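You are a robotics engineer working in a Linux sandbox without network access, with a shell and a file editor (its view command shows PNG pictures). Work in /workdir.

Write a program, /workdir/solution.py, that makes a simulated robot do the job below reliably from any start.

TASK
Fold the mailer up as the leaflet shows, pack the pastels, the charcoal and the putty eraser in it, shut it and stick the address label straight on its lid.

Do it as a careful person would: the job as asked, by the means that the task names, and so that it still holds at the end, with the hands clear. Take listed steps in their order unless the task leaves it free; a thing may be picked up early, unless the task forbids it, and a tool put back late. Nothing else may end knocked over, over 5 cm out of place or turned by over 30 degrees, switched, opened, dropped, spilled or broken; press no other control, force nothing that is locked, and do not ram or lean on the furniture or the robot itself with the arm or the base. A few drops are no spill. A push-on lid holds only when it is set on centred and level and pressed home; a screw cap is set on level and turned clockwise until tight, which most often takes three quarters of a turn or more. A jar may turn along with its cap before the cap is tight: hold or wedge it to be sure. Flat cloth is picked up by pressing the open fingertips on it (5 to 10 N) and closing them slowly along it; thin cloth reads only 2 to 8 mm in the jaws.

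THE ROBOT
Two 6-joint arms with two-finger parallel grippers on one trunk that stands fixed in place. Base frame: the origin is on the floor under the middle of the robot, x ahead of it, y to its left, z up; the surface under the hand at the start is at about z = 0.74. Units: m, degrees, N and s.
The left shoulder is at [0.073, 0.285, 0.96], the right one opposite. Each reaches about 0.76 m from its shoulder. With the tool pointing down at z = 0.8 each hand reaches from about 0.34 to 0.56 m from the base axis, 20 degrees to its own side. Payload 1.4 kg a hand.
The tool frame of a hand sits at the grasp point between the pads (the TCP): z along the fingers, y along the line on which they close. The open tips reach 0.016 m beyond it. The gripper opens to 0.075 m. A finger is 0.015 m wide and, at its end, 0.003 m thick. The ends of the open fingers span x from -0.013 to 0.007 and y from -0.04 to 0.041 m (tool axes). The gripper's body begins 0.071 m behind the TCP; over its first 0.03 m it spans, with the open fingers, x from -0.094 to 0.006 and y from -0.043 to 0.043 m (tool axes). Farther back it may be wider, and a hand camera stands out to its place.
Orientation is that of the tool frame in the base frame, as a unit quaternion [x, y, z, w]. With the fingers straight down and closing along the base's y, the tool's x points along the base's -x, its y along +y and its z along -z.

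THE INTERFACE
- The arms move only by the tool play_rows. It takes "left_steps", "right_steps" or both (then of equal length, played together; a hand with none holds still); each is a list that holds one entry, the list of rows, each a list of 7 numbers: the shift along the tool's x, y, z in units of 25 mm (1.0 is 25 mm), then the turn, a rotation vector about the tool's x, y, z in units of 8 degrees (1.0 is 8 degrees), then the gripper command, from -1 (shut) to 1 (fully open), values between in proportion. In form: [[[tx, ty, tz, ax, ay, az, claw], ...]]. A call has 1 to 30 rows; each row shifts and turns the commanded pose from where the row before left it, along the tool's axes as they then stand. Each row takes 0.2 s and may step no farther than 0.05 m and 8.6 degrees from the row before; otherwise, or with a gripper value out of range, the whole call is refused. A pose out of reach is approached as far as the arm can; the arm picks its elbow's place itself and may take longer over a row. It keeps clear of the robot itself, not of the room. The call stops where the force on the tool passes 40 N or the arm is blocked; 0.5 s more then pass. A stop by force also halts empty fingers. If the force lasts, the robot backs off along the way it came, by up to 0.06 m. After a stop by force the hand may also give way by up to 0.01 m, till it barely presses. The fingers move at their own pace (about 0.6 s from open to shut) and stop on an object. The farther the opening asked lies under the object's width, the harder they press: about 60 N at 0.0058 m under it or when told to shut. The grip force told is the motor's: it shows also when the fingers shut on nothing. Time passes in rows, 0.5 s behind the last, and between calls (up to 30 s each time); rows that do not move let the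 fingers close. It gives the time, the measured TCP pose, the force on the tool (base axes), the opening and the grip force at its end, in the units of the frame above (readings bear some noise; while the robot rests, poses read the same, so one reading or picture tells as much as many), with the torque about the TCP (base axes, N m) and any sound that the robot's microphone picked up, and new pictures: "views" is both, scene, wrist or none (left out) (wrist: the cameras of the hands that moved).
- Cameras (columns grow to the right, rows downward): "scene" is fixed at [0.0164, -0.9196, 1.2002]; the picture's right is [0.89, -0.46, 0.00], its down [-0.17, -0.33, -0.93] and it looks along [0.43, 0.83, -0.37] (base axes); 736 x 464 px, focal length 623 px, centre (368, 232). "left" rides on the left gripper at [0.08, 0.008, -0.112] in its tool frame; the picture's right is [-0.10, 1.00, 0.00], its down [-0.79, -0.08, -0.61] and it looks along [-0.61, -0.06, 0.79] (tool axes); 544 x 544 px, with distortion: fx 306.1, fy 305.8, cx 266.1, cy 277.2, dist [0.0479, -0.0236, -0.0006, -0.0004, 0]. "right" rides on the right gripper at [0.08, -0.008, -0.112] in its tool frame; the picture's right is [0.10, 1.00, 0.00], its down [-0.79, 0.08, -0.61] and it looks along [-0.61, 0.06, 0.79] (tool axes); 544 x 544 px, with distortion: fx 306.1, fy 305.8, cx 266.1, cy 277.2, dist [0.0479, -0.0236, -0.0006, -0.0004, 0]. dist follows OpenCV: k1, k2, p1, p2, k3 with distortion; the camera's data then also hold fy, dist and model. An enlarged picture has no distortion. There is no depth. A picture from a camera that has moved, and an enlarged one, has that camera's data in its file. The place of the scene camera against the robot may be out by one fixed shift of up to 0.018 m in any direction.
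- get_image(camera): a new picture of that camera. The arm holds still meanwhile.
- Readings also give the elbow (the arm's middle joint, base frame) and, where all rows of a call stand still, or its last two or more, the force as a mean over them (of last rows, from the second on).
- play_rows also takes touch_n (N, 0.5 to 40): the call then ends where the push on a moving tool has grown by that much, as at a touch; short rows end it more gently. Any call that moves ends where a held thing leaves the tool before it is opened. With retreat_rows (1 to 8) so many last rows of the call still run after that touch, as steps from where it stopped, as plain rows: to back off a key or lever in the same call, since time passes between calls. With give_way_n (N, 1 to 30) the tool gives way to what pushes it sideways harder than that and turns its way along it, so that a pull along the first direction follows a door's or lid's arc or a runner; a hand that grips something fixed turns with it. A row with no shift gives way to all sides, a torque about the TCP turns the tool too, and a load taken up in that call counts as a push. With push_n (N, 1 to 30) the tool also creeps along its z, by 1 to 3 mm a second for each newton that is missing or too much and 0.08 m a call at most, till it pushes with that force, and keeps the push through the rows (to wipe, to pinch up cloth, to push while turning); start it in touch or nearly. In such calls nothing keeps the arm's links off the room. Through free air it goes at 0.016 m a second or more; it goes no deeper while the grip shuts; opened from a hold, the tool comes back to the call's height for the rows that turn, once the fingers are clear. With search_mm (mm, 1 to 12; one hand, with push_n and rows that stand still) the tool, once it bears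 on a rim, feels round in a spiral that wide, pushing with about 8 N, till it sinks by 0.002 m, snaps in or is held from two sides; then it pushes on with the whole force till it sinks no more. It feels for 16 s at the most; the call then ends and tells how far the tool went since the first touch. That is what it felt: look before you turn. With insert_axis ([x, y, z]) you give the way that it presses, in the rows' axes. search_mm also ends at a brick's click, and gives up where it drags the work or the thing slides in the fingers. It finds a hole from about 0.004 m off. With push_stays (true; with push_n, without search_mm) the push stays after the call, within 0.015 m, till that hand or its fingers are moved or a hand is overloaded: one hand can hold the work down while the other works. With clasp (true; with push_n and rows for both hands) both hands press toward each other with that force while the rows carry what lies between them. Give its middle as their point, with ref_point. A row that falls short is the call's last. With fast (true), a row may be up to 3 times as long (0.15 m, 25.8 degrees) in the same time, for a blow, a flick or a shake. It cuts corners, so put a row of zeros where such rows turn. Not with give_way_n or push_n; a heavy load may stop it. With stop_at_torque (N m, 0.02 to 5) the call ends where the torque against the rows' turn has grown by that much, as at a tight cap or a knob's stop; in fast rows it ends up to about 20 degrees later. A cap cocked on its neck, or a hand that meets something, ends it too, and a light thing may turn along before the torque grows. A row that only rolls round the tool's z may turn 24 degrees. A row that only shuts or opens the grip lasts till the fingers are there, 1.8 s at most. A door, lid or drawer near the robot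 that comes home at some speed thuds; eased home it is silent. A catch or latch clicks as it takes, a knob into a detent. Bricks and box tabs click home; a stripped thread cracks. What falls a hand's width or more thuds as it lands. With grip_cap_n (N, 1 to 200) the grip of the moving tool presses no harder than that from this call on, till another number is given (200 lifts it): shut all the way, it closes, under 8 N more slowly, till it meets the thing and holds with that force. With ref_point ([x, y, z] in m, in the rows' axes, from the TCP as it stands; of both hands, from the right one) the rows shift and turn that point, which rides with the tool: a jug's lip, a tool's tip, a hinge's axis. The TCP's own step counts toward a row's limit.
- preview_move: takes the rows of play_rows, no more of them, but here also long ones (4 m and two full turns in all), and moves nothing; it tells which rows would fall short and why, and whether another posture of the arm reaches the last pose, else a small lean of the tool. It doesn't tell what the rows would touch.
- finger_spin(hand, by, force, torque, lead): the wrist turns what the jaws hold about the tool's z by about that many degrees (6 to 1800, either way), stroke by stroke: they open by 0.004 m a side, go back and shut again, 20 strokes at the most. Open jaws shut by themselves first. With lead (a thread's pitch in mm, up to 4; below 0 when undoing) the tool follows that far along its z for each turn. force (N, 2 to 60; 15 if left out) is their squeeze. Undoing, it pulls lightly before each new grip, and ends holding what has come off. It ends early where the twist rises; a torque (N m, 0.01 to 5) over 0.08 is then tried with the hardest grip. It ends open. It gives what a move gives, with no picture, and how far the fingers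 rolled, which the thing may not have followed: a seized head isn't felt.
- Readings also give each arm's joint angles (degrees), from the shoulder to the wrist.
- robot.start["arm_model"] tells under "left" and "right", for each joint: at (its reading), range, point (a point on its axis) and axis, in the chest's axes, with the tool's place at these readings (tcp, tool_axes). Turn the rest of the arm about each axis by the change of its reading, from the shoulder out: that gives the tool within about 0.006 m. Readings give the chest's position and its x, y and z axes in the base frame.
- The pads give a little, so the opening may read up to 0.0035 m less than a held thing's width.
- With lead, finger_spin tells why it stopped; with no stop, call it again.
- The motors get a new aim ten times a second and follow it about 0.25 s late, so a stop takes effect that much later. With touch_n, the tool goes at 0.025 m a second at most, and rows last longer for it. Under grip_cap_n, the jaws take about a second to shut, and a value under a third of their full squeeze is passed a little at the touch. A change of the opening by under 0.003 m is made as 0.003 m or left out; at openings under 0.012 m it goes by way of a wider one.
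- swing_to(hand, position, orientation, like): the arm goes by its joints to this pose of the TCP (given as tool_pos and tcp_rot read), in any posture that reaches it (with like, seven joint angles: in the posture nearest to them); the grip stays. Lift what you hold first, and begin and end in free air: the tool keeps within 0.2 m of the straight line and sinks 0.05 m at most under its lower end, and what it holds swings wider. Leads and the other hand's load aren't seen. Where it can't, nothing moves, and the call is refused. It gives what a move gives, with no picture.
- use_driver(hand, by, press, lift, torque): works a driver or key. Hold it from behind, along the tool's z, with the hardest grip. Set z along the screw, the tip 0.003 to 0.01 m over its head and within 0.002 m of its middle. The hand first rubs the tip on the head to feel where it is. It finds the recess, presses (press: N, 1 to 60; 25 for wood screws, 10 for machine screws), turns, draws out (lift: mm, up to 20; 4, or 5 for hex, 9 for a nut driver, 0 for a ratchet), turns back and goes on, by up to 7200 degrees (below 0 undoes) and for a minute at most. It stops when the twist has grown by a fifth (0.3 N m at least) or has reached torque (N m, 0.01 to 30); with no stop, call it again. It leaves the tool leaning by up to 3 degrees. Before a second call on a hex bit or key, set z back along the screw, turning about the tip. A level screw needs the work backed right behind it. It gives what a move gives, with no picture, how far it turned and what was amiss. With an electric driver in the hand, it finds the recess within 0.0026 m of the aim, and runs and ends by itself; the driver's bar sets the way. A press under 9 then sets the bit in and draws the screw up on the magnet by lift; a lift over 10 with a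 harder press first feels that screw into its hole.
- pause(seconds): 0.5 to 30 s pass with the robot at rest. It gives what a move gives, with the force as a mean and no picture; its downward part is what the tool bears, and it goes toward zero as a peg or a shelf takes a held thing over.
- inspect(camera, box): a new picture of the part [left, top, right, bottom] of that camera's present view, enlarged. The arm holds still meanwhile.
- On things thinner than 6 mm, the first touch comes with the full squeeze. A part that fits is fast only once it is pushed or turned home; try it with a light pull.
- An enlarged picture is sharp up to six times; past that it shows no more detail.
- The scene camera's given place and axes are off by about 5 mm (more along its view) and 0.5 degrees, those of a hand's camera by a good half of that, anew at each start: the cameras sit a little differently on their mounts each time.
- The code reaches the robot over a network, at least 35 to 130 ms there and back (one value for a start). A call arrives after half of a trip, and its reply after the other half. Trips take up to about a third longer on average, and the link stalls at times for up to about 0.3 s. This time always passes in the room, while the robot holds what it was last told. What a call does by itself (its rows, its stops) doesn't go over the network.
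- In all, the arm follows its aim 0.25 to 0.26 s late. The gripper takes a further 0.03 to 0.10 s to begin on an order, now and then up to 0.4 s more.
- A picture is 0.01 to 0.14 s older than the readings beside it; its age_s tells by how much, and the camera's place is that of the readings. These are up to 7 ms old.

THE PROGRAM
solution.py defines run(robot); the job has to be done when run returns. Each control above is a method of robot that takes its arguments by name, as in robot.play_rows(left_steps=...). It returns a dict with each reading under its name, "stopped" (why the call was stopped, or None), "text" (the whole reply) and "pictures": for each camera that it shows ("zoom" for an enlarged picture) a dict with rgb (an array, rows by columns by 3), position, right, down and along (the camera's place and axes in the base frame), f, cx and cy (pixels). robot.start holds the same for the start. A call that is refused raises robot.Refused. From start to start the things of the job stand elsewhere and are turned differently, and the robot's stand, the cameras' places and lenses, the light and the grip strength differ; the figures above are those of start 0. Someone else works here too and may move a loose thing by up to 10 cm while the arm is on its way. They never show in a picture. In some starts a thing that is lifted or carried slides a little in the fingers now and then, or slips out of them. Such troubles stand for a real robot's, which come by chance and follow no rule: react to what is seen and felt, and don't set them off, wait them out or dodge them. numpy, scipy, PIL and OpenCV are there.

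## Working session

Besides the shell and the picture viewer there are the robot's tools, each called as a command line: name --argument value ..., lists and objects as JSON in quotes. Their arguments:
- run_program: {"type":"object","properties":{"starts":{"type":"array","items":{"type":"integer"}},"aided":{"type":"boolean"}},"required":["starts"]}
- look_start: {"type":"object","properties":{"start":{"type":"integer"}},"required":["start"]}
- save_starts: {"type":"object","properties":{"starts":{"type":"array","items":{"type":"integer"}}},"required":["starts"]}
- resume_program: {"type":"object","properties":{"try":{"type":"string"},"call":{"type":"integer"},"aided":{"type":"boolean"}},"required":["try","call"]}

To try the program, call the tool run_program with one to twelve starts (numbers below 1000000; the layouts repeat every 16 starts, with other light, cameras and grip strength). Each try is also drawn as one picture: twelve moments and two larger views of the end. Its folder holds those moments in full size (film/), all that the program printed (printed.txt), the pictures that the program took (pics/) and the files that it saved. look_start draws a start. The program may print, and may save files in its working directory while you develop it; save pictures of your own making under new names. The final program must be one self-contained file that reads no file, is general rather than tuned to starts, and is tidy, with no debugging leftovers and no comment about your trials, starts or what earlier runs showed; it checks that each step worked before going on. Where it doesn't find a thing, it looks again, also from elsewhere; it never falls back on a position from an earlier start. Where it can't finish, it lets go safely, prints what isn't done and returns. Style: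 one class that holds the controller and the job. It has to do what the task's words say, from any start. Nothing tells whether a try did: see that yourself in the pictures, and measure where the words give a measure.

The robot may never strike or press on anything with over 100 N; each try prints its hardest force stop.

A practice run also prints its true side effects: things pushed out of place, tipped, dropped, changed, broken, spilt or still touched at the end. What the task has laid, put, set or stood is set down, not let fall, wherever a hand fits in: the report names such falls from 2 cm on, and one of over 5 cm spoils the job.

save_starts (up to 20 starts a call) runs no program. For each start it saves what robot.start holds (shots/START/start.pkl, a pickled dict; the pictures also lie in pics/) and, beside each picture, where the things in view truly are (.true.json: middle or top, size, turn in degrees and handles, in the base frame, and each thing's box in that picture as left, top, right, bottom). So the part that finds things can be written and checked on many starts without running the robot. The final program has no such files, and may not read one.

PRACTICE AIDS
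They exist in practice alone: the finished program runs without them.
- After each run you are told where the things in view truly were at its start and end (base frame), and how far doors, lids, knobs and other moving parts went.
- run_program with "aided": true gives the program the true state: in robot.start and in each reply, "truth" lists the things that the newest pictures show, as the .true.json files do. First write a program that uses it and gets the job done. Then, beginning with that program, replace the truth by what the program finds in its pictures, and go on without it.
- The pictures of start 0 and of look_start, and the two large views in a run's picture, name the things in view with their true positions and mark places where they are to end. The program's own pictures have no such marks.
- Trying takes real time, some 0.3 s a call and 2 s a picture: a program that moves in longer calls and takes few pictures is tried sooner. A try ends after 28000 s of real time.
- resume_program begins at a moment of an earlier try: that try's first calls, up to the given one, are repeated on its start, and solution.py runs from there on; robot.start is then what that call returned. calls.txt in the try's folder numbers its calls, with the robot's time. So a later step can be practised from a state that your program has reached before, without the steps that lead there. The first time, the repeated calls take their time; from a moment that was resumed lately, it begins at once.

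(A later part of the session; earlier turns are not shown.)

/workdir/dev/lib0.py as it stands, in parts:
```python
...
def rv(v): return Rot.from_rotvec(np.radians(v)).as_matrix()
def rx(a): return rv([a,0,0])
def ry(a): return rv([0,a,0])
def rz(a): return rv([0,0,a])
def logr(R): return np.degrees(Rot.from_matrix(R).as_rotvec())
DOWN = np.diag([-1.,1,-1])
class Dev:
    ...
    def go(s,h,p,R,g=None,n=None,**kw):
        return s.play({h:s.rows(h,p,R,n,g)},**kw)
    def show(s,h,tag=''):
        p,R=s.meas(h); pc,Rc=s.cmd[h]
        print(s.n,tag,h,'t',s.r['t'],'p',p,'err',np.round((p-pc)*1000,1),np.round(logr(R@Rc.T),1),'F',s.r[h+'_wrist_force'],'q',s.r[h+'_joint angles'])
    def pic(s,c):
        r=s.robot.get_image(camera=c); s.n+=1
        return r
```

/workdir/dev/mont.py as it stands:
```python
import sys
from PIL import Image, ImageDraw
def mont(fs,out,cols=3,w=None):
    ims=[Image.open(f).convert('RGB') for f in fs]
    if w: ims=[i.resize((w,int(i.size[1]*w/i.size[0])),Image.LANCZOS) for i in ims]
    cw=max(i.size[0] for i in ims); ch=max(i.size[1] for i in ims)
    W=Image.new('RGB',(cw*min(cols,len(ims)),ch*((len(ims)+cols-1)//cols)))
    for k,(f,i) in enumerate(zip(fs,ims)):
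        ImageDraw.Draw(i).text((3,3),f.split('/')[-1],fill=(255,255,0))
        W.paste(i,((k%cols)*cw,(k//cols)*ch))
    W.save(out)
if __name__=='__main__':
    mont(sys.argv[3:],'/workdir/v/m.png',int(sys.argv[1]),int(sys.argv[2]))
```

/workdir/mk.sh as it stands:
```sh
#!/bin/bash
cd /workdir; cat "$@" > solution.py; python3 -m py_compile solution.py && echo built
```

View /workdir/v/m.png

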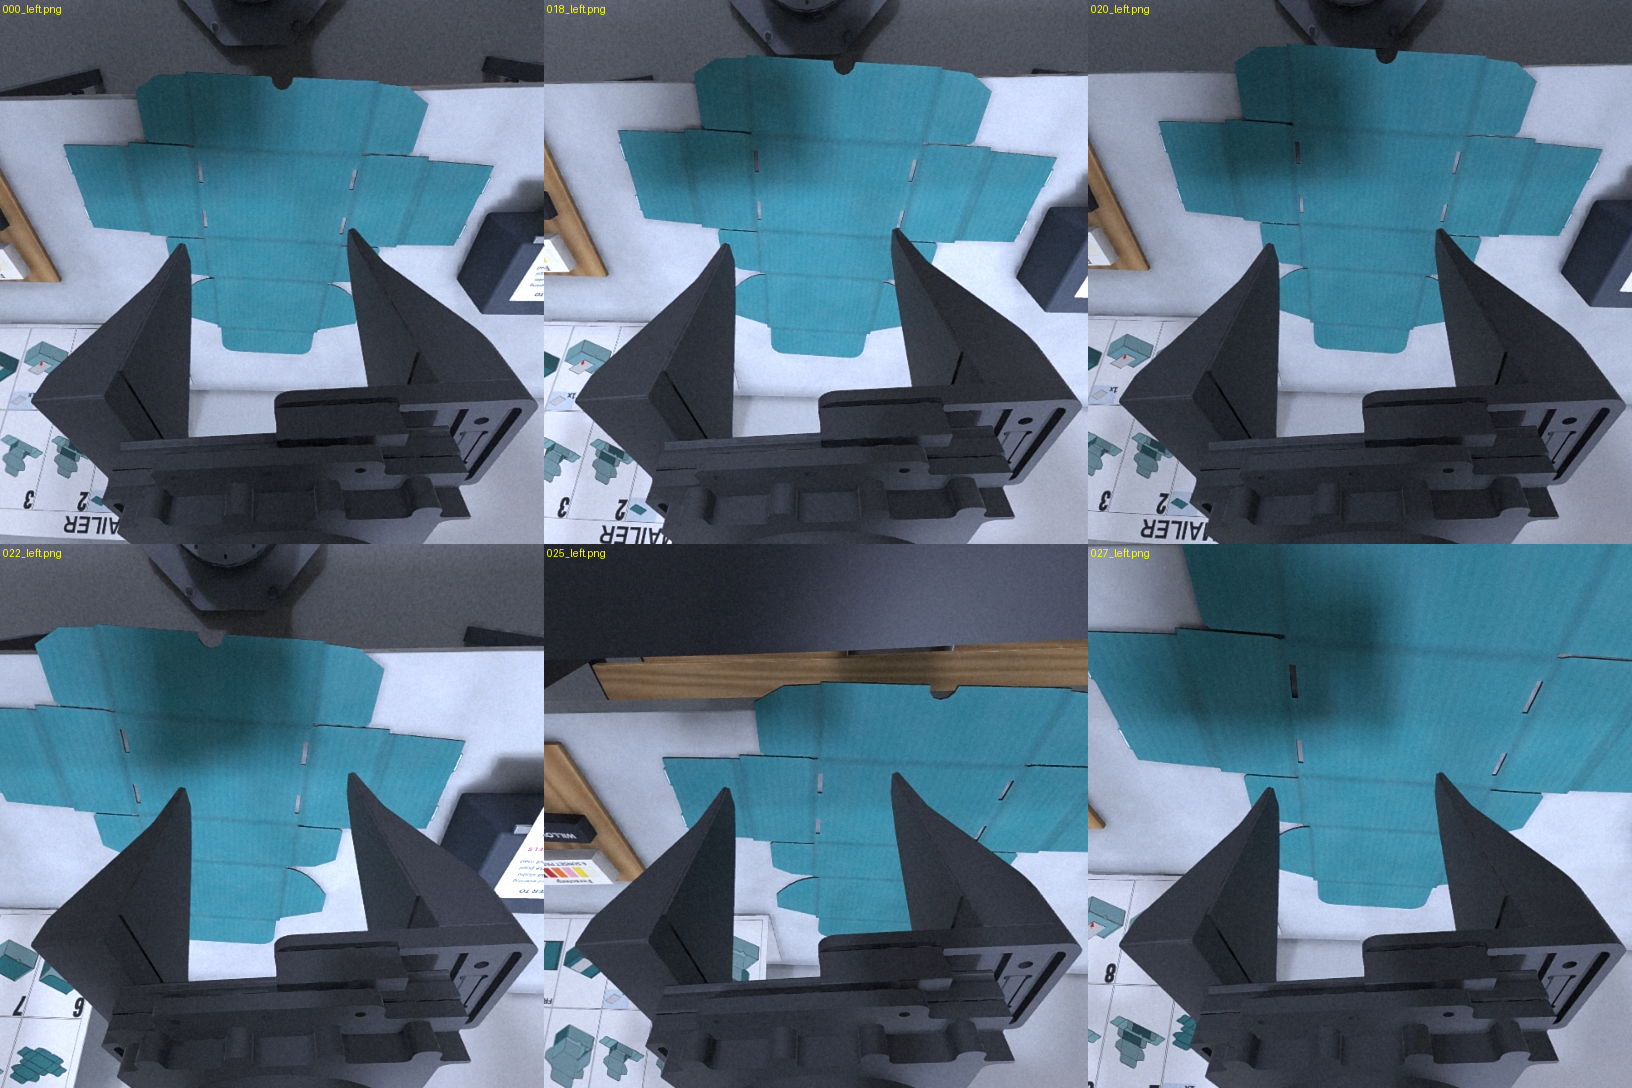

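```bash
cd /workdir; cat > dev/e.py <<'E'
def run(robot):
    d=Dev(robot); t0=time.time()
    th={}
    def note(r):
        for t in r.get('truth',[]): th[t['name']]=t
    def short(r): return ' | '.join(l for l in r['text'].split('\n') if not l.startswith(('left_','right_','chest','t:')))
    r=robot.preview_move(left_steps=[[[0,0,0,0,0,0,1]]]); print(r)
    r=robot.preview_move(left_steps=[[[0,0,-8,0,0,0,1]]]); print(r)
    r=robot.preview_move(left_steps=[[[0,-10,0,0,0,0,1],[0,-2,0,0,0,0,1],[0,-2,0,0,0,0,1]]]); print(r)
    def tiles(c,boxes):
        for b in boxes:
            r=robot.inspect(camera=c,box=b); note(r)
    tiles('left',[[50,50,290,290],[270,50,510,290],[170,200,370,400]])
    d.go('left',[0.40,0.055,0.93],DOWN); d.show('left'); print(short(d.r))
    d.pic('left')
    tiles('left',[[140,140,400,400]])
    d.go('left',[0.44,0.16,0.90],rz(-70)@DOWN,g=-1); d.show('left'); print(short(d.r))
    d.pic('left')
    tiles('left',[[0,0,300,300],[244,0,544,300]])
    d.go('left',[0.5,0.10,0.88],rz(-90)@DOWN,g=-1); d.show('left'); print(short(d.r))
    d.pic('left')
    tiles('left',[[0,0,300,300],[244,0,544,300]])
    d.go('left',[0.40,0.1,1.1],DOWN); d.show('left'); print(short(d.r))
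    r=robot.preview_move(left_steps=[[[0,0,0,0,0,0,1]]]); print(r)
    d.r=robot.swing_to(hand='left',position=[0.35,0.2,0.9],orientation=[0,1,0,0]); d.show('left'); print(short(d.r))
    pickle.dump(th,open('truth.pkl','wb'))
E
./mk.sh dev/lib0.py dev/e.py
```

```text
built
```

run_program --starts '[11]' --aided true

```text
start 11: the program ran to its end; ended at 10 s after 20 calls; force stops 0; side effects: none; picture: runs/004_start11/film.png
truly, at the start (base frame, m): mailer middle [0.353, 0.055, 0.741], turned -94.0 degrees; pastels middle [0.438, -0.364, 0.757], turned -88.0 degrees; mailer inside top [0.357, 0.055, 0.743], turned -94.0 degrees; charcoal middle [0.363, -0.362, 0.756], turned -94.0 degrees; putty eraser middle [0.299, -0.371, 0.756], turned -83.0 degrees; label middle [0.398, 0.38, 0.815], turned -90.0 degrees; mailer front wall middle [0.259, 0.062, 0.741], turned to -0.0 degrees (shut 90.0, open 0.0); mailer right inner wall middle [0.339, -0.155, 0.741], turned to 0.0 degrees (shut 90.0, open 0.0); picking board middle [0.373, -0.362, 0.744], turned -91.0 degrees; mailer right wall top middle [0.342, -0.117, 0.741], turned to 0.0 degrees (shut 90.0, open 0.0); mailer right front ear middle [0.252, -0.06, 0.741], turned to -0.0 degrees (shut 90.0, open 0.0); mailer left front ear middle [0.268, 0.183, 0.741], turned to 0.0 degrees (shut 90.0, open 0.0); mailer right outer wall middle [0.344, -0.078, 0.741], turned to -0.0 degrees (shut 90.0, open 0.0); mailer left outer wall middle [0.362, 0.189, 0.741], turned to 0.0 degrees (shut 90.0, open 0.0); mailer back wall middle [0.447, 0.049, 0.741], turned to 0.0 degrees (shut 90.0, open 0.0); mailer left wall top middle [0.364, 0.228, 0.741], turned to 0.0 degrees (shut 90.0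, open 0.0)
truly, at the end (base frame, m): mailer middle [0.353, 0.055, 0.741], turned -94.0 degrees; pastels middle [0.438, -0.364, 0.757], turned -88.0 degrees; mailer inside top [0.357, 0.055, 0.743], turned -94.0 degrees; charcoal middle [0.363, -0.362, 0.756], turned -94.0 degrees; putty eraser middle [0.299, -0.371, 0.756], turned -83.0 degrees; label middle [0.398, 0.38, 0.815], turned -90.0 degrees; mailer left outer wall middle [0.362, 0.189, 0.741], turned to 0.0 degrees (shut 90.0, open 0.0); mailer left wall top middle [0.364, 0.228, 0.741], turned to 0.0 degrees (shut 90.0, open 0.0); mailer left inner wall middle [0.367, 0.266, 0.741], turned to 0.0 degrees (shut 90.0, open 0.0); mailer left front ear middle [0.268, 0.183, 0.741], turned to 0.0 degrees (shut 90.0, open 0.0); mailer left back ear middle [0.454, 0.17, 0.741], turned to 0.0 degrees (shut 90.0, open 0.0); mailer front wall middle [0.259, 0.062, 0.741], turned to -0.0 degrees (shut 90.0, open 0.0); label feeder middle [0.424, 0.38, 0.777], turned -90.0 degrees; mailer back wall middle [0.447, 0.049, 0.741], turned to 0.0 degrees (shut 90.0, open 0.0); mailer left lid wing middle [0.548, 0.156, 0.741], turned to 0.0 degrees (shut 90.0, open 0.0); mailer right inner wall middle [0.339, -0.155, 0.741], turned to 0.0 degrees (shut 90.0, open 0.0)
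truly, parts that move: mailer front wall turns from 90 (shut) to 0 (open) degrees: -0 at the start, -0 to -0 on the way, -0 at the end; mailer right inner wall turns from 90 (shut) to 0 (open) degrees: 0 at the start, 0 to 0 on the way, 0 at the end; mailer right wall top turns from 90 (shut) to 0 (open) degrees: 0 at the start, 0 to 0 on the way, 0 at the end; mailer right front ear turns from 90 (shut) to 0 (open) degrees: -0 at the start, -0 to -0 on the way, -0 at the end; mailer left front ear turns from 90 (shut) to 0 (open) degrees: 0 at the start, 0 to 0 on the way, 0 at the end; mailer right outer wall turns from 90 (shut) to 0 (open) degrees: -0 at the start, -0 to -0 on the way, -0 at the end; mailer left outer wall turns from 90 (shut) to 0 (open) degrees: 0 at the start, 0 to 0 on the way, 0 at the end; mailer back wall turns from 90 (shut) to 0 (open) degrees: 0 at the start, 0 to 0 on the way, 0 at the end
_z': [0.748, 0.764]}, {'name': 'putty eraser', 'centre': [0.299, -0.371, 0.756], 'size': [0.046, 0.034, 0.016], 'yaw': -83.0, 'tilt': 0, 'foot_top_z': [0.748, 0.764]}, {'name': 'label', 'centre': [0.398, 0.38, 0.815], 'size': [0.076, 0.114, 0.0], 'yaw': -90.0, 'tilt': 0, 'foot_top_z': [0.814, 0.816]}, {'name': 'mailer back wall', 'centre': [0.447, 0.049, 0.741], 'moves': 'turns', 'axis': [-0.07, -1.0, 0.0], 'pivot': [0.412, 0.051, 0.741], 'now': 0.0, 'shut_open': [90.0, 0.0]}, {'name': 'mailer lid', 'centre': [0.54, 0.043, 0.741], 'moves': 'turns', 'axis': [-0.07, -1.0, 0.0], 'pivot': [0.483, 0.047, 0.741], 'now': 0.0, 'shut_open': [90.0, 0.0]}, {'name': 'mailer left back ear', 'centre': [0.454, 0.17, 0.741], 'handles': [[0.451, 0.191, 0.741]], 'moves': 'turns', 'axis': [1.0, -0.07, 0.0], 'pivot': [0.454, 0.144, 0.741], 'now': 0.0, 'shut_open': [90.0, 0.0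]}, {'name': 'mailer left lid wing', 'centre': [0.548, 0.156, 0.741], 'handles': [[0.561, 0.183, 0.741]], 'moves': 'turns', 'axis': [1.0, -0.07, 0.0], 'pivot': [0.544, 0.13, 0.741], 'now': 0.0, 'shut_open': [90.0, 0.0]}, {'name': 'mailer tuck flap', 'centre': [0.629, 0.037, 0.741], 'handles': [[0.653, 0.036, 0.741]], 'moves': 'turns', 'axis': [-0.07, -1.0, 0.0], 'pivot': [0.597, 0.039, 0.741], 'now': -0.0, 'shut_open': [90.0, 0.0]}, {'name': 'mailer left outer wall', 'centre': [0.362, 0.189, 0.741], 'moves': 'turns', 'axis': [1.0, -0.07, 0.0], 'pivot': [0.359, 0.153, 0.741], 'now': 0.0, 'shut_open': [90.0, 0.0]}, {'name': 'mailer right lid wing', 'centre': [0.533, -0.07, 0.741], 'handles': [[0.542, -0.098, 0.741]], 'moves': 'turns', 'axis': [-1.0, 0.07, 0.0], 'pivot': [0.533, -0.044, 0.741], 'now': 0.0, 'shut_open': [90.0, 0.0]}, {'name': 'mailer right back ear', 'centre': [0.438, -0.072, 0.741], 'handles': [[0.433, -0.092, 0.741]], 'moves': 'turns', 'axis': [-1.0, 0.07, 0.0], 'pivot': [0.442, -0.046, 0.741], 'now': 0.0, 'shut_open': [90.0, 0.0]}, {'name': 'mailer left wall top', 'centre': [0.364, 0.228, 0.741], 'moves': 'turns', 'axis': [1.0, -0.07, 0.0], 'pivot': [0.364, 0.224, 0.741], 'now': 0.0, 'shut_open': [90.0, 0.0]}, {'name': 'mailer left inner wall', 'centre': [0.367, 0.266, 0.741], 'handles': [[0.369, 0.293, 0.741]], 'moves': 'turns', 'axis': [1.0, -0.07, 0.0], 'pivot': [0.364, 0.231, 0.741], 'now': 0.0, 'shut_open': [90.0, 0.0]}], 'pictures': {}}
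7  left t 10.0 p [0.3432 0.2044 0.8988] err [ -56.8  104.4 -201.2] [ 0.6  1.5 -2.1] F [1.7, -0.9, -0.9] q [16.6, 19.1, 0.0, 101.2, 61.4, 90.2, 14.6]
```

```bash
cd /workdir; sed "s/'truth': .*//" runs/004_start11/printed.txt | cut -c1-900; ls runs/004_start11/pics/*.png; python3 dev/mont.py 3 0 $(ls runs/004_start11/pics/*.png | grep -v 000_)
```

```text
{'stopped': None, 'text': 'every row is in reach', 'every row is in reach': '', 
{'stopped': None, 'text': 'left hand would fall short: row 1 (row 1: joint 4 at its end (1 is at the shoulder); short by 0.175 m and 0.0 degrees; no clear posture reaches the last pose from here)', 'left hand would fall short': 'row 1 (row 1: joint 4 at its end (1 is at the shoulder); short by 0.175 m and 0.0 degrees; no clear posture reaches the last pose from here)', 
{'stopped': None, 'text': 'left hand would fall short: row 1, 2, 3 (row 1: joint 4 at its end (1 is at the shoulder); short by 0.171 m and 0.0 degrees; no clear posture reaches the last pose from here)', 'left hand would fall short': 'row 1, 2, 3 (row 1: joint 4 at its end (1 is at the shoulder); short by 0.171 m and 0.0 degrees; no clear posture reaches the last pose from here)', 
1  left t 2.4 p [0.3996 0.0555 0.9303] err [-0.4  0.5  0.3] [ 0.1 -0.6  0.5] F [-4.7, 3.8, -2.1] q [32.6, 43.4, 0.0, 56.0, 80.2, 90.4, 33.1]
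left joints allow a turn about the tool's z of: [150.0, -80.0]
3  left t 5.4 p [0.4363 0.1609 0.8988] err [-3.7  0.9 -1.2] [0.8 0.6 1.8] F [4.8, -3.8, -0.4] q [24.8, 38.5, 0.0, 71.6, 70.6, 90.4, -43.4]
left joints allow a turn about the tool's z of: [70.0, -170.0]
5  left t 7.0 p [0.5068 0.0979 0.8827] err [ 6.8 -2.1  2.7] [-0.7 -2.2  1.8] F [-6.3, 2.3, -1.7] q [28.9, 61.6, 0.0, 33.6, 82.6, 90.4, -59.4]
left joints allow a turn about the tool's z of: [50.0, -10.0]
7  left t 8.3 p [0.4934 0.1022 0.8967] err [  93.4    2.2 -203.3] [  0.4  -0.4 -82.9] F [-2.9, 0.9, -1.0] q [28.9, 61.5, 0.0, 30.5, 87.5, 90.3, -54.0]
left hand out of reach, approached as far as the arm can: row 2 (row 2: joint 4 at its end (1 is at the shoulder); short by 0.016 m and 6.0 degrees) | left joints allow a turn about the tool's z of: [60.0, 0.0]
{'stopped': None, 'text': 'every row is in reach', 'every row is in reach': '', 
7  left t 10.0 p [0.3432 0.2044 0.8988] err [ -56.8  104.4 -201.2] [ 0.6  1.5 -2.1] F [1.7, -0.9, -0.9] q [16.6, 19.1, 0.0, 101.2, 61.4, 90.2, 14.6]

runs/004_start11/pics/000_left.png
runs/004_start11/pics/000_right.png
runs/004_start11/pics/000_scene.png
runs/004_start11/pics/004_zoom.png
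runs/004_start11/pics/005_zoom.png
runs/004_start11/pics/006_zoom.png
runs/004_start11/pics/008_left.png
runs/004_start11/pics/009_zoom.png
runs/004_start11/pics/012_left.png
runs/004_start11/pics/013_zoom.png
runs/004_start11/pics/014_zoom.png
runs/004_start11/pics/016_left.png
runs/004_start11/pics/017_zoom.png
runs/004_start11/pics/018_zoom.png
```

View /workdir/v/m.png

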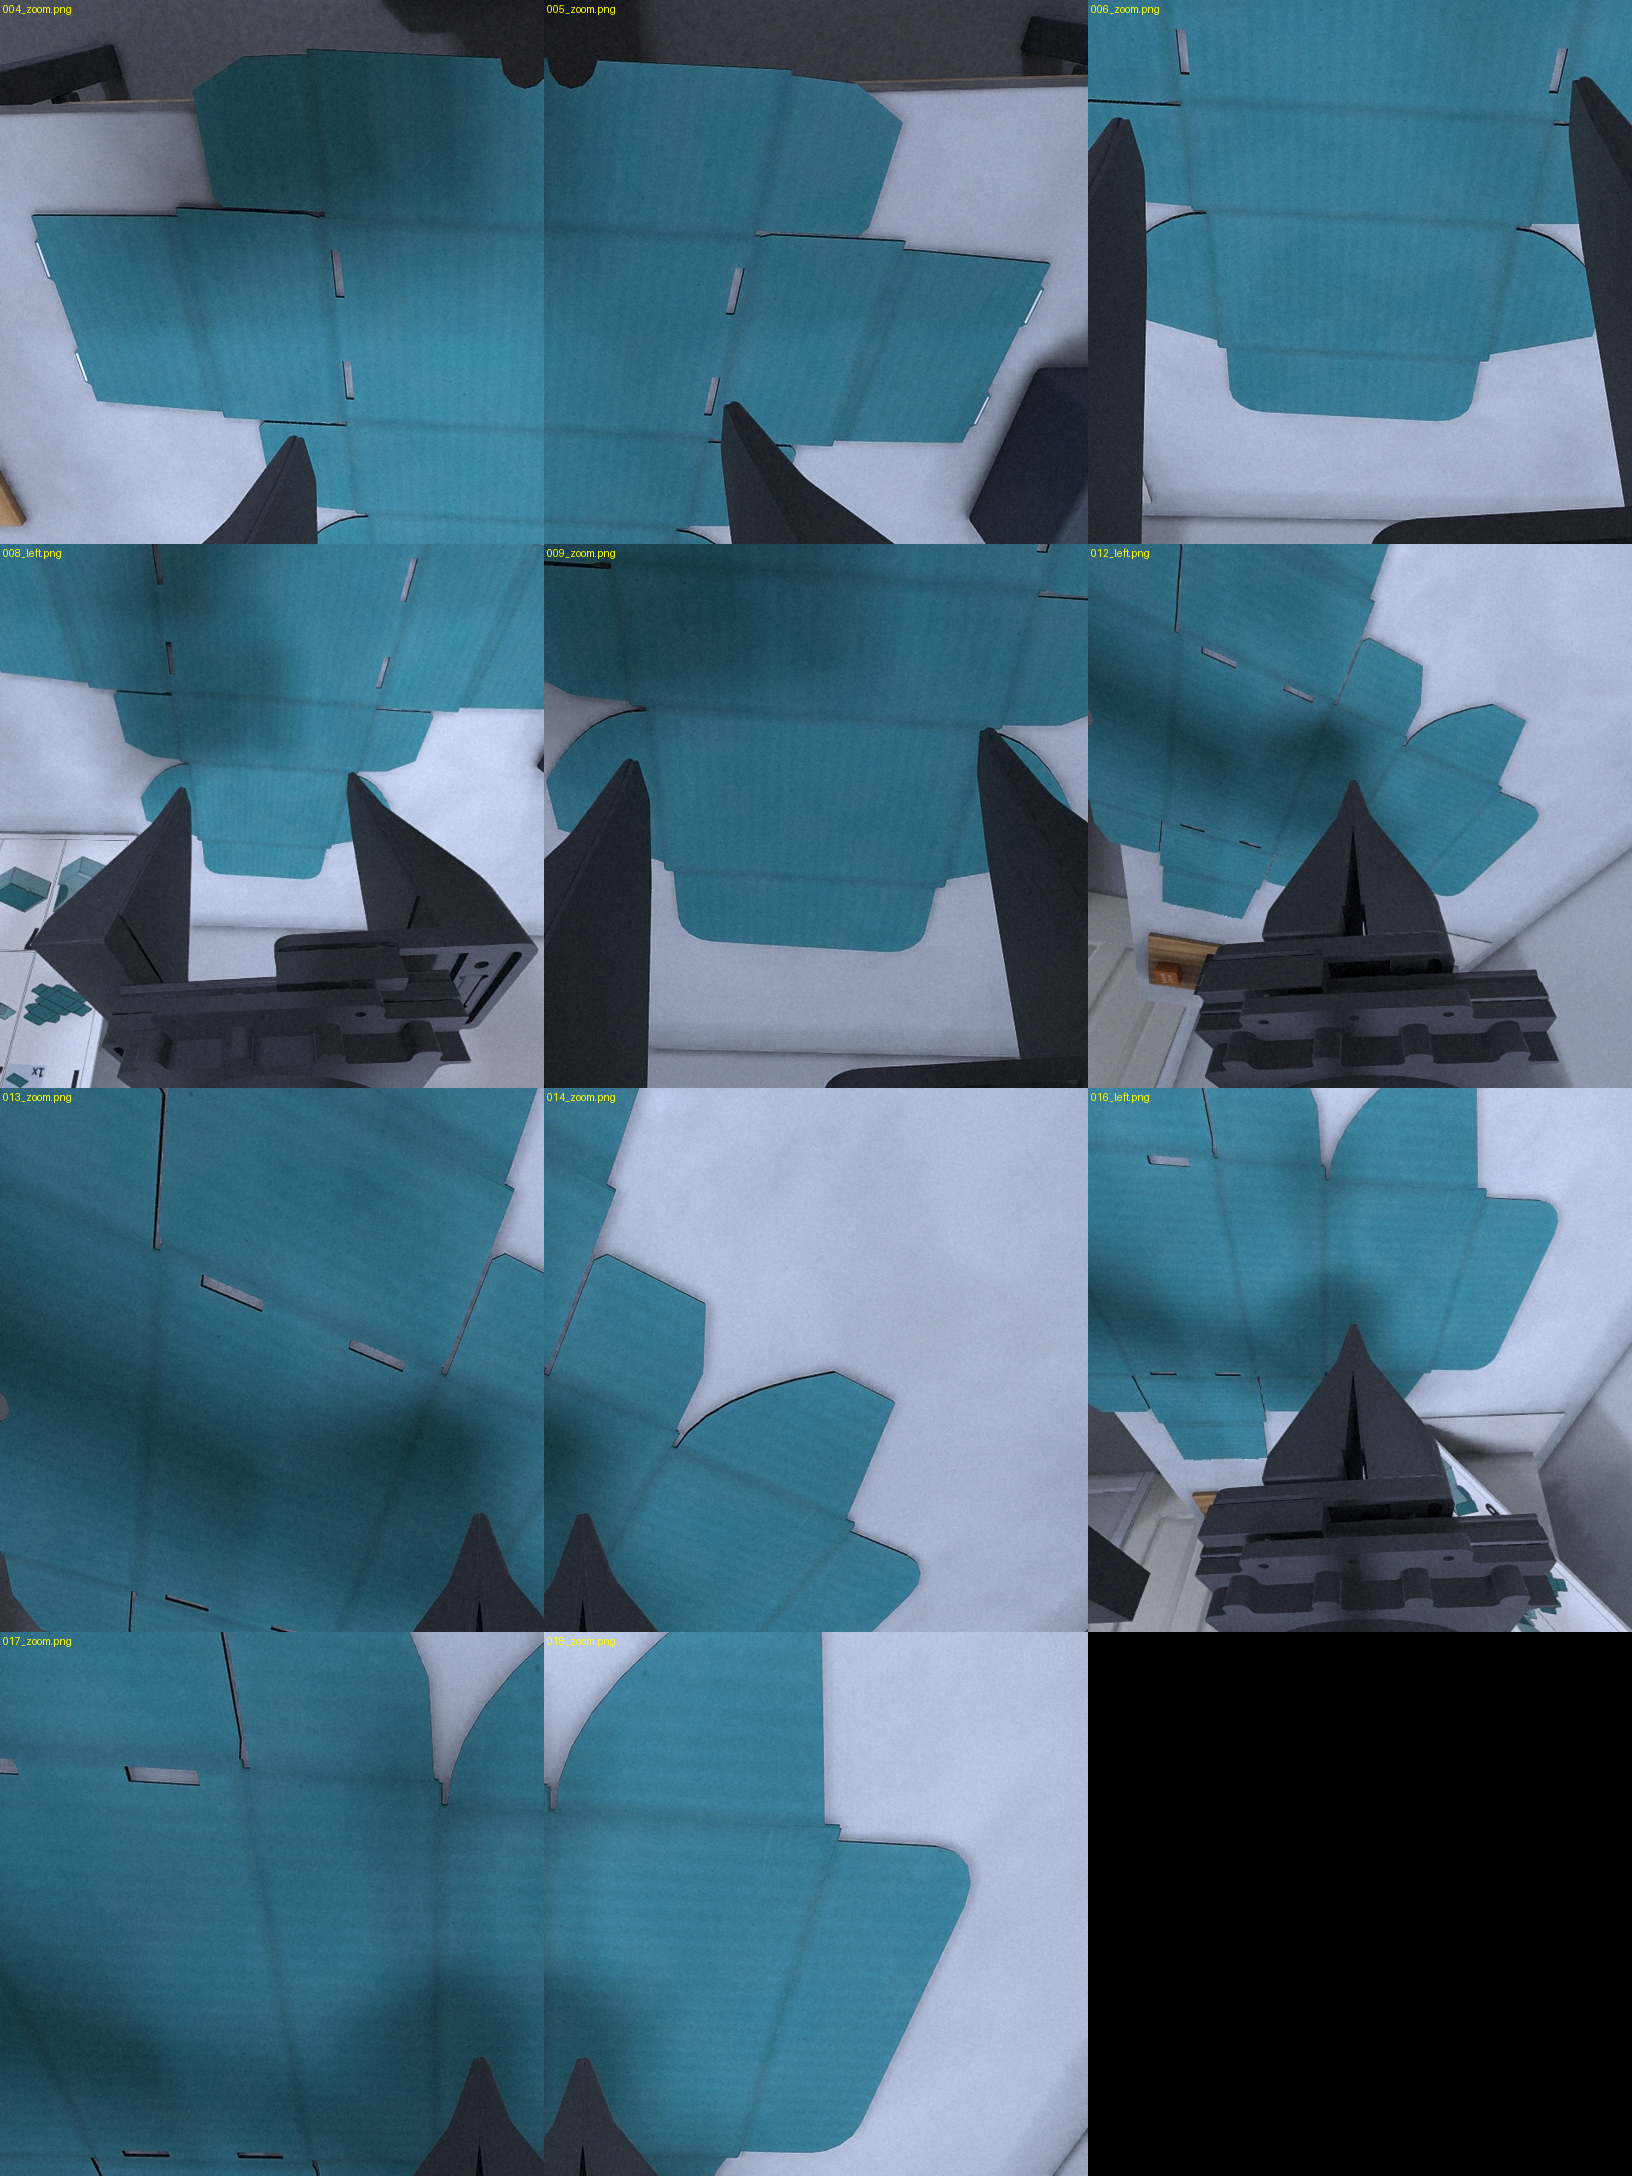

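```bash
cd /workdir; cat > dev/geo1.py <<'E'
import json,glob,pickle,numpy as np
from scipy.optimize import least_squares
sets=[]
for s in range(16):
    th={}
    for c in ['scene','left','right']:
        for t in json.load(open(f'shots/{s}/pics/000_{c}.true.json'))['things']: th.setdefault(t['name'],t)
    sets.append(th)
sets[11].update(pickle.load(open('runs/004_start11/truth.pkl','rb')))
obs=[]
for i,th in enumerate(sets):
    for n,t in th.items():
        if n=='mailer': obs.append((i,'O',1,t['centre'][:2]))
        if 'moves' in t:
            sg=-1 if 'left' in n else 1
            k=n.replace('left ','').replace('right ','').replace('mailer ','')
            obs.append((i,k+'.c',sg,t['centre'][:2])); obs.append((i,k+'.p',sg,t['pivot'][:2]))
            if 'handles' in t: obs.append((i,k+'.h',sg,t['handles'][0][:2]))
keys=sorted({o[1] for o in obs})
x0=np.concatenate([[*th['mailer']['centre'][:2],np.radians(th['mailer']['yaw'])] for th in sets]+[np.zeros(2*len(keys))])
def f(x):
    r=[]
    for i,k,sg,p in obs:
        a=x[3*i+2]; q=x[48+2*keys.index(k):][:2]*[sg,1]
        r+=list(x[3*i:3*i+2]+[np.cos(a)*q[0]-np.sin(a)*q[1],np.sin(a)*q[0]+np.cos(a)*q[1]]-p)
    r+=list(x[48:50]*100); r+=list((x[2:48:3]-x0[2:48:3])*0.03)
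    return r
x=least_squares(f,x0).x
for j,k in enumerate(keys): print(k,np.round(x[48+2*j:][:2]*1000,1),sum(o[1]==k for o in obs))
P=x[:48].reshape(16,3); P[:,2]=np.degrees(P[:,2]); np.save('dev/poses.npy',P); print(P[11])
E
python3 dev/geo1.py; cat runs/004_start11/pics/004_zoom.json
```

```text
O [ 0. -0.] 16
back ear.c [121.4  93.3] 16
back ear.h [141.9  89.4] 16
back ear.p [95.  95.3] 16
back wall.c [ 0.2 94.7] 12
back wall.p [-0. 59.] 12
front ear.c [121.5 -93. ] 24
front ear.h [141.9 -89.2] 24
front ear.p [ 94.9 -95.1] 24
front wall.c [ -0.  -94.2] 15
front wall.p [  0. -59.] 15
inner wall.c [211.1   0. ] 20
inner wall.h [2.385e+02 1.000e-01] 20
inner wall.p [176.   0.] 20
lid wing.c [113.4 187.6] 5
lid wing.h [141.1 199. ] 5
lid wing.p [ 87.1 186. ] 5
lid.c [1.000e-01 1.876e+02] 2
lid.p [-1.000e-01  1.301e+02] 2
outer wall.c [1.34e+02 1.00e-01] 28
outer wall.p [98.3  0.1] 28
tuck flap.c [2.000e-01 2.767e+02] 1
tuck flap.h [ -0.4 300.7] 1
tuck flap.p [  0.3 244.6] 1
wall top.c [1.728e+02 1.000e-01] 25
wall top.p [1.693e+02 1.000e-01] 25
[ 3.52908550e-01  5.53126578e-02 -9.37569494e+01]
{"position": [0.1865, 0.0715, 1.1114], "right": [0.1091, 0.994, 0.0006], "down": [0.7805, -0.0861, 0.6193], "along": [0.6155, -0.0671, -0.7852], "f": 705.5, "cx": 488.9, "cy": 514.1, "age_s": 0.036}
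```

```bash
cd /workdir; cat > dev/geo2.py <<'E'
import json,numpy as np,cv2
from scipy.optimize import least_squares
from scipy.spatial.transform import Rotation as Rot
D='runs/004_start11/pics/'
def cam(n):
    j=json.load(open(D+n+'.json')); return j
# picks: name -> (sign, px, py)
P={'004_zoom':[('A',1,307,49),('B',1,244,57),('C',1,193,91),('E',1,177,207),('F',1,32,215),('Fb',1,97,401),('Eb',1,224,417),('s1',1,340,250),('s4',1,345,398)],
   '005_zoom':[('A',-1,247,70),('B',-1,310,82),('C',-1,359,123),('E',-1,362,240),('F',-1,506,263),('Fb',-1,418,442),('Eb',-1,289,446),('s1',-1,191,268),('s4',-1,170,414)],
   '009_zoom':[('L',1,122,325),('L',-1,400,342),('W',1,103,166),('W',-1,441,184)],
   '014_zoom':[('Eb',-1,72,101),('Cb',-1,162,215),('Bb',-1,159,286),('W',-1,132,358),('W1',-1,290,283),('W2',-1,351,314),('L',-1,311,435)],
   '013_zoom':[('Eb',-1,514,101),('s1',-1,202,198),('s4',-1,405,283)],
   '006_zoom':[('L',1,131,347),('L',-1,401,361),('W',1,118,213),('W',-1,429,229),('s4',1,92,73),('s4',-1,471,92)]}
grp={'004_zoom':0,'005_zoom':0,'006_zoom':0,'009_zoom':1,'013_zoom':2,'014_zoom':2}
x,y,a=np.load('dev/poses.npy')[11]
Rm=Rot.from_euler('z',a,degrees=True).as_matrix(); tm=np.array([x,y,0.7418])
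def proj(n,d,Q):
    j=cam(n); R=np.array([j['right'],j['down'],j['along']]); 
    W=Q@Rm.T+tm
    c=(W-np.array(j['position'])-d[:3])@Rot.from_rotvec(d[3:]).as_matrix()@R.T
    return c[:,:2]/c[:,2:]*j['f']+[j['cx'],j['cy']]
init=dict(A=(95,-129),B=(130,-127),C=(149,-110),E=(169.3,-59),F=(245,-57),s1=(92,-40),L=(90,244.6),W=(87,131),W1=(142,185),W2=(142,235))
keys=list(init)
def pt(k,v):
    m={'Fb':'F','Eb':'E','s4':'s1','Cb':'C','Bb':'B'}
    q=v[2*keys.index(m.get(k,k)):][:2]
    return q*[1,-1] if k in m else q
def f(z):
    v=z[18:]; r=[]
    for n,l in P.items():
        Q=np.array([[*(pt(k,v)*[s,1]/1000),0] for k,s,_,_ in l])
        r+=list((proj(n,z[6*grp[n]:][:6],Q)-np.array([p[2:] for p in l])).ravel())
    r+=[10*(pt('E',v)[0]-169.3),10*(pt('L',v)[1]-244.6)]+list(z[:18]*np.tile([30,30,30,5,5,5],3))
    return r
s=least_squares(f,np.r_[np.zeros(18),np.array(list(init.values()),float).ravel()],x_scale='jac')
print(np.abs(s.fun).max(),np.round(s.x[:18].reshape(3,6)*np.array([1000]*3+[57.3]*3),1))
for k in keys: print(k,np.round(pt(k,s.x[18:]),1))
S=3
gx,gy=np.meshgrid(np.arange(0,260*S)/S,np.arange(-140*S,320*S)/S)
out=[]
for n,sg in [('005_zoom',-1),('014_zoom',-1),('006_zoom',1)]:
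    uv=proj(n,s.x[6*grp[n]:][:6],np.c_[sg*gx.ravel(),gy.ravel(),0*gx.ravel()]/1000).reshape(*gx.shape,2).astype('f4')
    out.append(cv2.remap(cv2.imread(D+n+'.png'),uv[...,0],uv[...,1],cv2.INTER_CUBIC))
im=np.where(out[1].sum(2,keepdims=True)>0,out[1],out[2]); im=np.where((gy[...,None]<62),out[0],im).astype('u1')
im=np.clip(im*1.4,0,255).astype('u1')
for g in range(0,260,20): cv2.line(im,(g*S,0),(g*S,2000),(0,255,255),1); cv2.putText(im,str(g),(g*S+2,12),0,0.4,(0,0,255))
for g in range(-140,320,20): cv2.line(im,(0,(g+140)*S),(2000,(g+140)*S),(0,255,255),1); cv2.putText(im,str(g),(2,(g+140)*S-2),0,0.4,(0,0,255))
cv2.imwrite('v/m.png',im)
np.save('dev/geo2.npy',s.x[:18])
E
python3 dev/geo2.py
```

```text
6.07399637071515 [[  0.5  -9.   -6.7  -2.2  -0.2   4.6]
 [ -2.1  -9.3  -6.2  -1.7  -1.    4.4]
 [-22.1 -15.6 -10.5   0.7  -3.2   4.1]]
A [  95. -129.]
B [ 123.3 -125.3]
C [ 149.3 -111.1]
E [169.4 -59.9]
F [243.8 -53. ]
s1 [ 92.  -42.5]
L [ 87.  244.5]
W [ 87.6 131.3]
W1 [147.5 180.9]
W2 [147. 218.]
```

View /workdir/v/m.png

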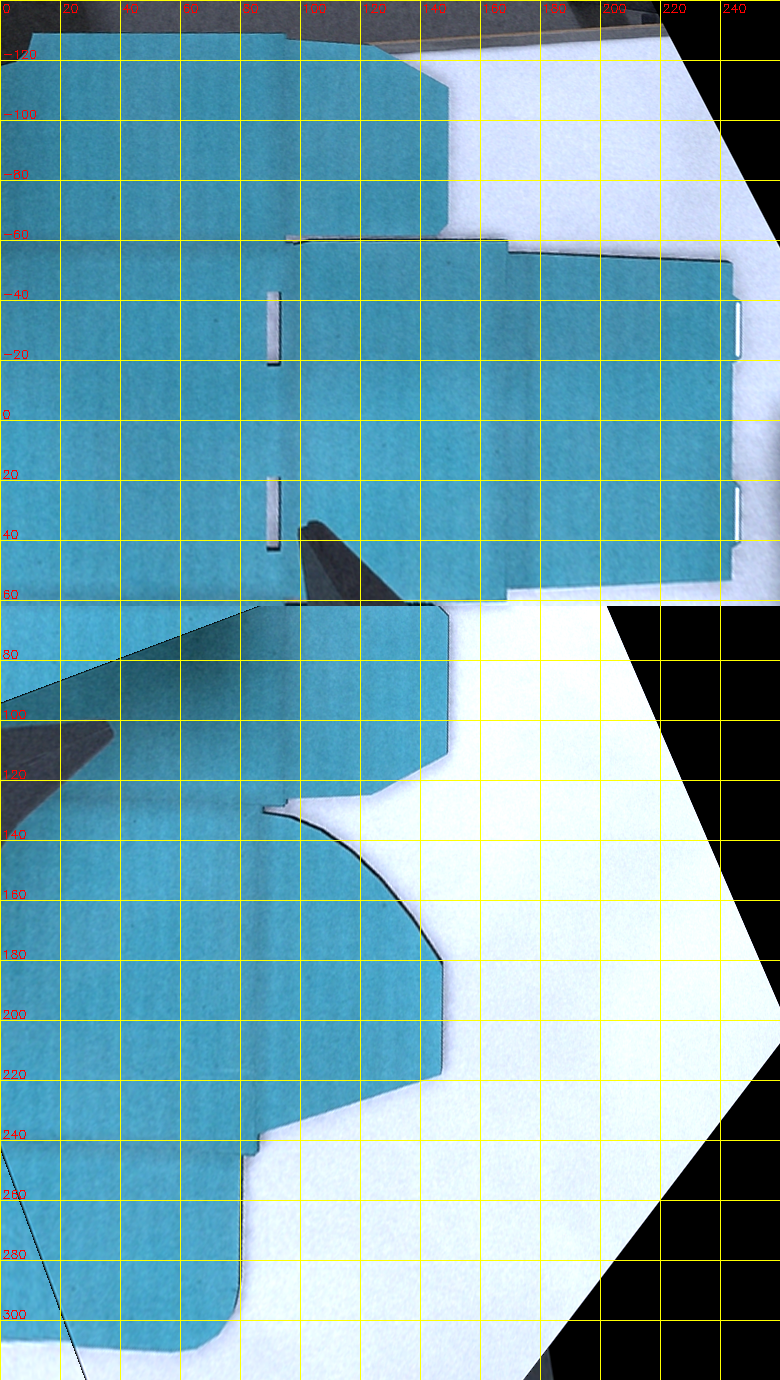

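```bash
cd /workdir
cat >> dev/lib0.py <<'E'
def skew(a): return np.array([[0,-a[2],a[1]],[a[2],0,-a[0]],[-a[1],a[0],0]])
class Kin:
    def __init__(s,m,chest):
        k=[0,1,3,4,5,6]
        s.at=np.array(m['at'])[k]; s.lim=np.array(m['range'])[k]
        s.pt=np.array(m['point'])[k]+chest; s.ax=np.array(m['axis'])[k]; s.ax/=np.linalg.norm(s.ax,axis=1)[:,None]
        s.p=np.array(m['tcp'])+chest; s.R=Rot.from_matrix(np.array(m['tool_axes']).T).as_matrix()
        s.K=[skew(a) for a in s.ax]; s.K2=[K@K for K in s.K]
    def fk(s,q,full=False):
        R=np.eye(3); t=np.zeros(3); P=[];A=[]
        for i,a in enumerate(np.radians(q-s.at)):
            P.append(R@s.pt[i]+t); A.append(R@s.ax[i])
            R=R@(np.eye(3)+np.sin(a)*s.K[i]+(1-np.cos(a))*s.K2[i]); t=P[-1]-R@s.pt[i]
        if full: return R@s.p+t,R@s.R,np.array(P),np.array(A)
        return R@s.p+t,R@s.R
    def ik(s,p,R,q):
        q=np.array(q,float)
        for i in range(40):
            pc,Rc,P,A=s.fk(q,True)
            e=np.r_[p-pc,0.2*np.radians(logr(R@Rc.T))]
            if np.linalg.norm(e)<1e-5: break
            J=np.vstack([np.cross(A,pc-P).T,0.2*A.T])
            dq=np.degrees(np.linalg.solve(J.T@J+1e-5*np.eye(6),J.T@e))
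            q+=dq*min(1,20/np.abs(dq).max()); q[2]=max(q[2],1)
        m=min((q-s.lim[:,0]).min(),(s.lim[:,1]-q).min())
        return q,(m if np.linalg.norm(e)<1e-3 else -99)
def q6(r,h): return np.array(r[h+'_joint angles'])[[0,1,3,4,5,6]]
E
cat > dev/e.py <<'E'
def run(robot):
    d=Dev(robot); S=robot.start
    K={h:Kin(S['arm_model'][h],np.array([0,0,0.96])) for h in ('left','right')}
    M=[t for t in S['truth'] if t['name']=='mailer'][0]; c=np.array(M['centre'])
    rng=np.random.default_rng(1); data=[]
    def swing(h,p,R):
        d.r=robot.swing_to(hand=h,position=list(map(float,p)),orientation=list(map(float,Rot.from_matrix(R).as_quat()))); d.cmd[h]=(np.array(p),R)
    swing('right',[0.3,-0.33,0.97],DOWN)
    for h,sg in(('left',1),('right',-1)):
        swing(h,[c[0]-0.03,c[1]*0.5+sg*0.05,0.93],DOWN)
        k=0
        while k<14:
            az=rng.uniform(-110,50)*sg
            R=rz(az)@ry(-rng.uniform(-15,35))@rx(rng.uniform(-25,25))@DOWN
            tgt=c+np.r_[rng.uniform(-0.04,0.08),rng.uniform(-0.06,0.06),0]
            along=R@np.array([-0.45,0,0.89]); 
            p=tgt-along*rng.uniform(0.2,0.34)-R@np.array([0.08,0,-0.112])
            cam=p+R@np.array([0.08,0,-0.112])
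            if p[2]<0.80 or cam[0]<0.2 or p[1]*sg<-0.05: continue
            p0,R0=d.cmd[h]; q=q6(d.r,h); ok=True
            for u in np.linspace(0,1,8):
                q,m=K[h].ik(p0+u*(p-p0),R0@rv(u*logr(R0.T@R)),q)
                if m<5 or q[2]<25: ok=False;break
            if not ok: continue
            k+=1
            qprev=q6(d.r,h)
            d.go(h,p,R,g=[1,-1][k%2]); a=q6(d.r,h)
            d.go(h,p,R,n=2)
            r=robot.get_image(camera=h)
            data.append(dict(h=h,cmd=(p,R),qc=q,qprev=qprev,q1=a,r={k:v for k,v in d.r.items() if k!='truth'},pic=r['pictures'][h]))
        swing(h,[0.3,0.33*sg,0.97],DOWN)
    pickle.dump(dict(start=S,data=data),open('cal.pkl','wb'))
E
./mk.sh dev/lib0.py dev/e.py
```

```text
built
```

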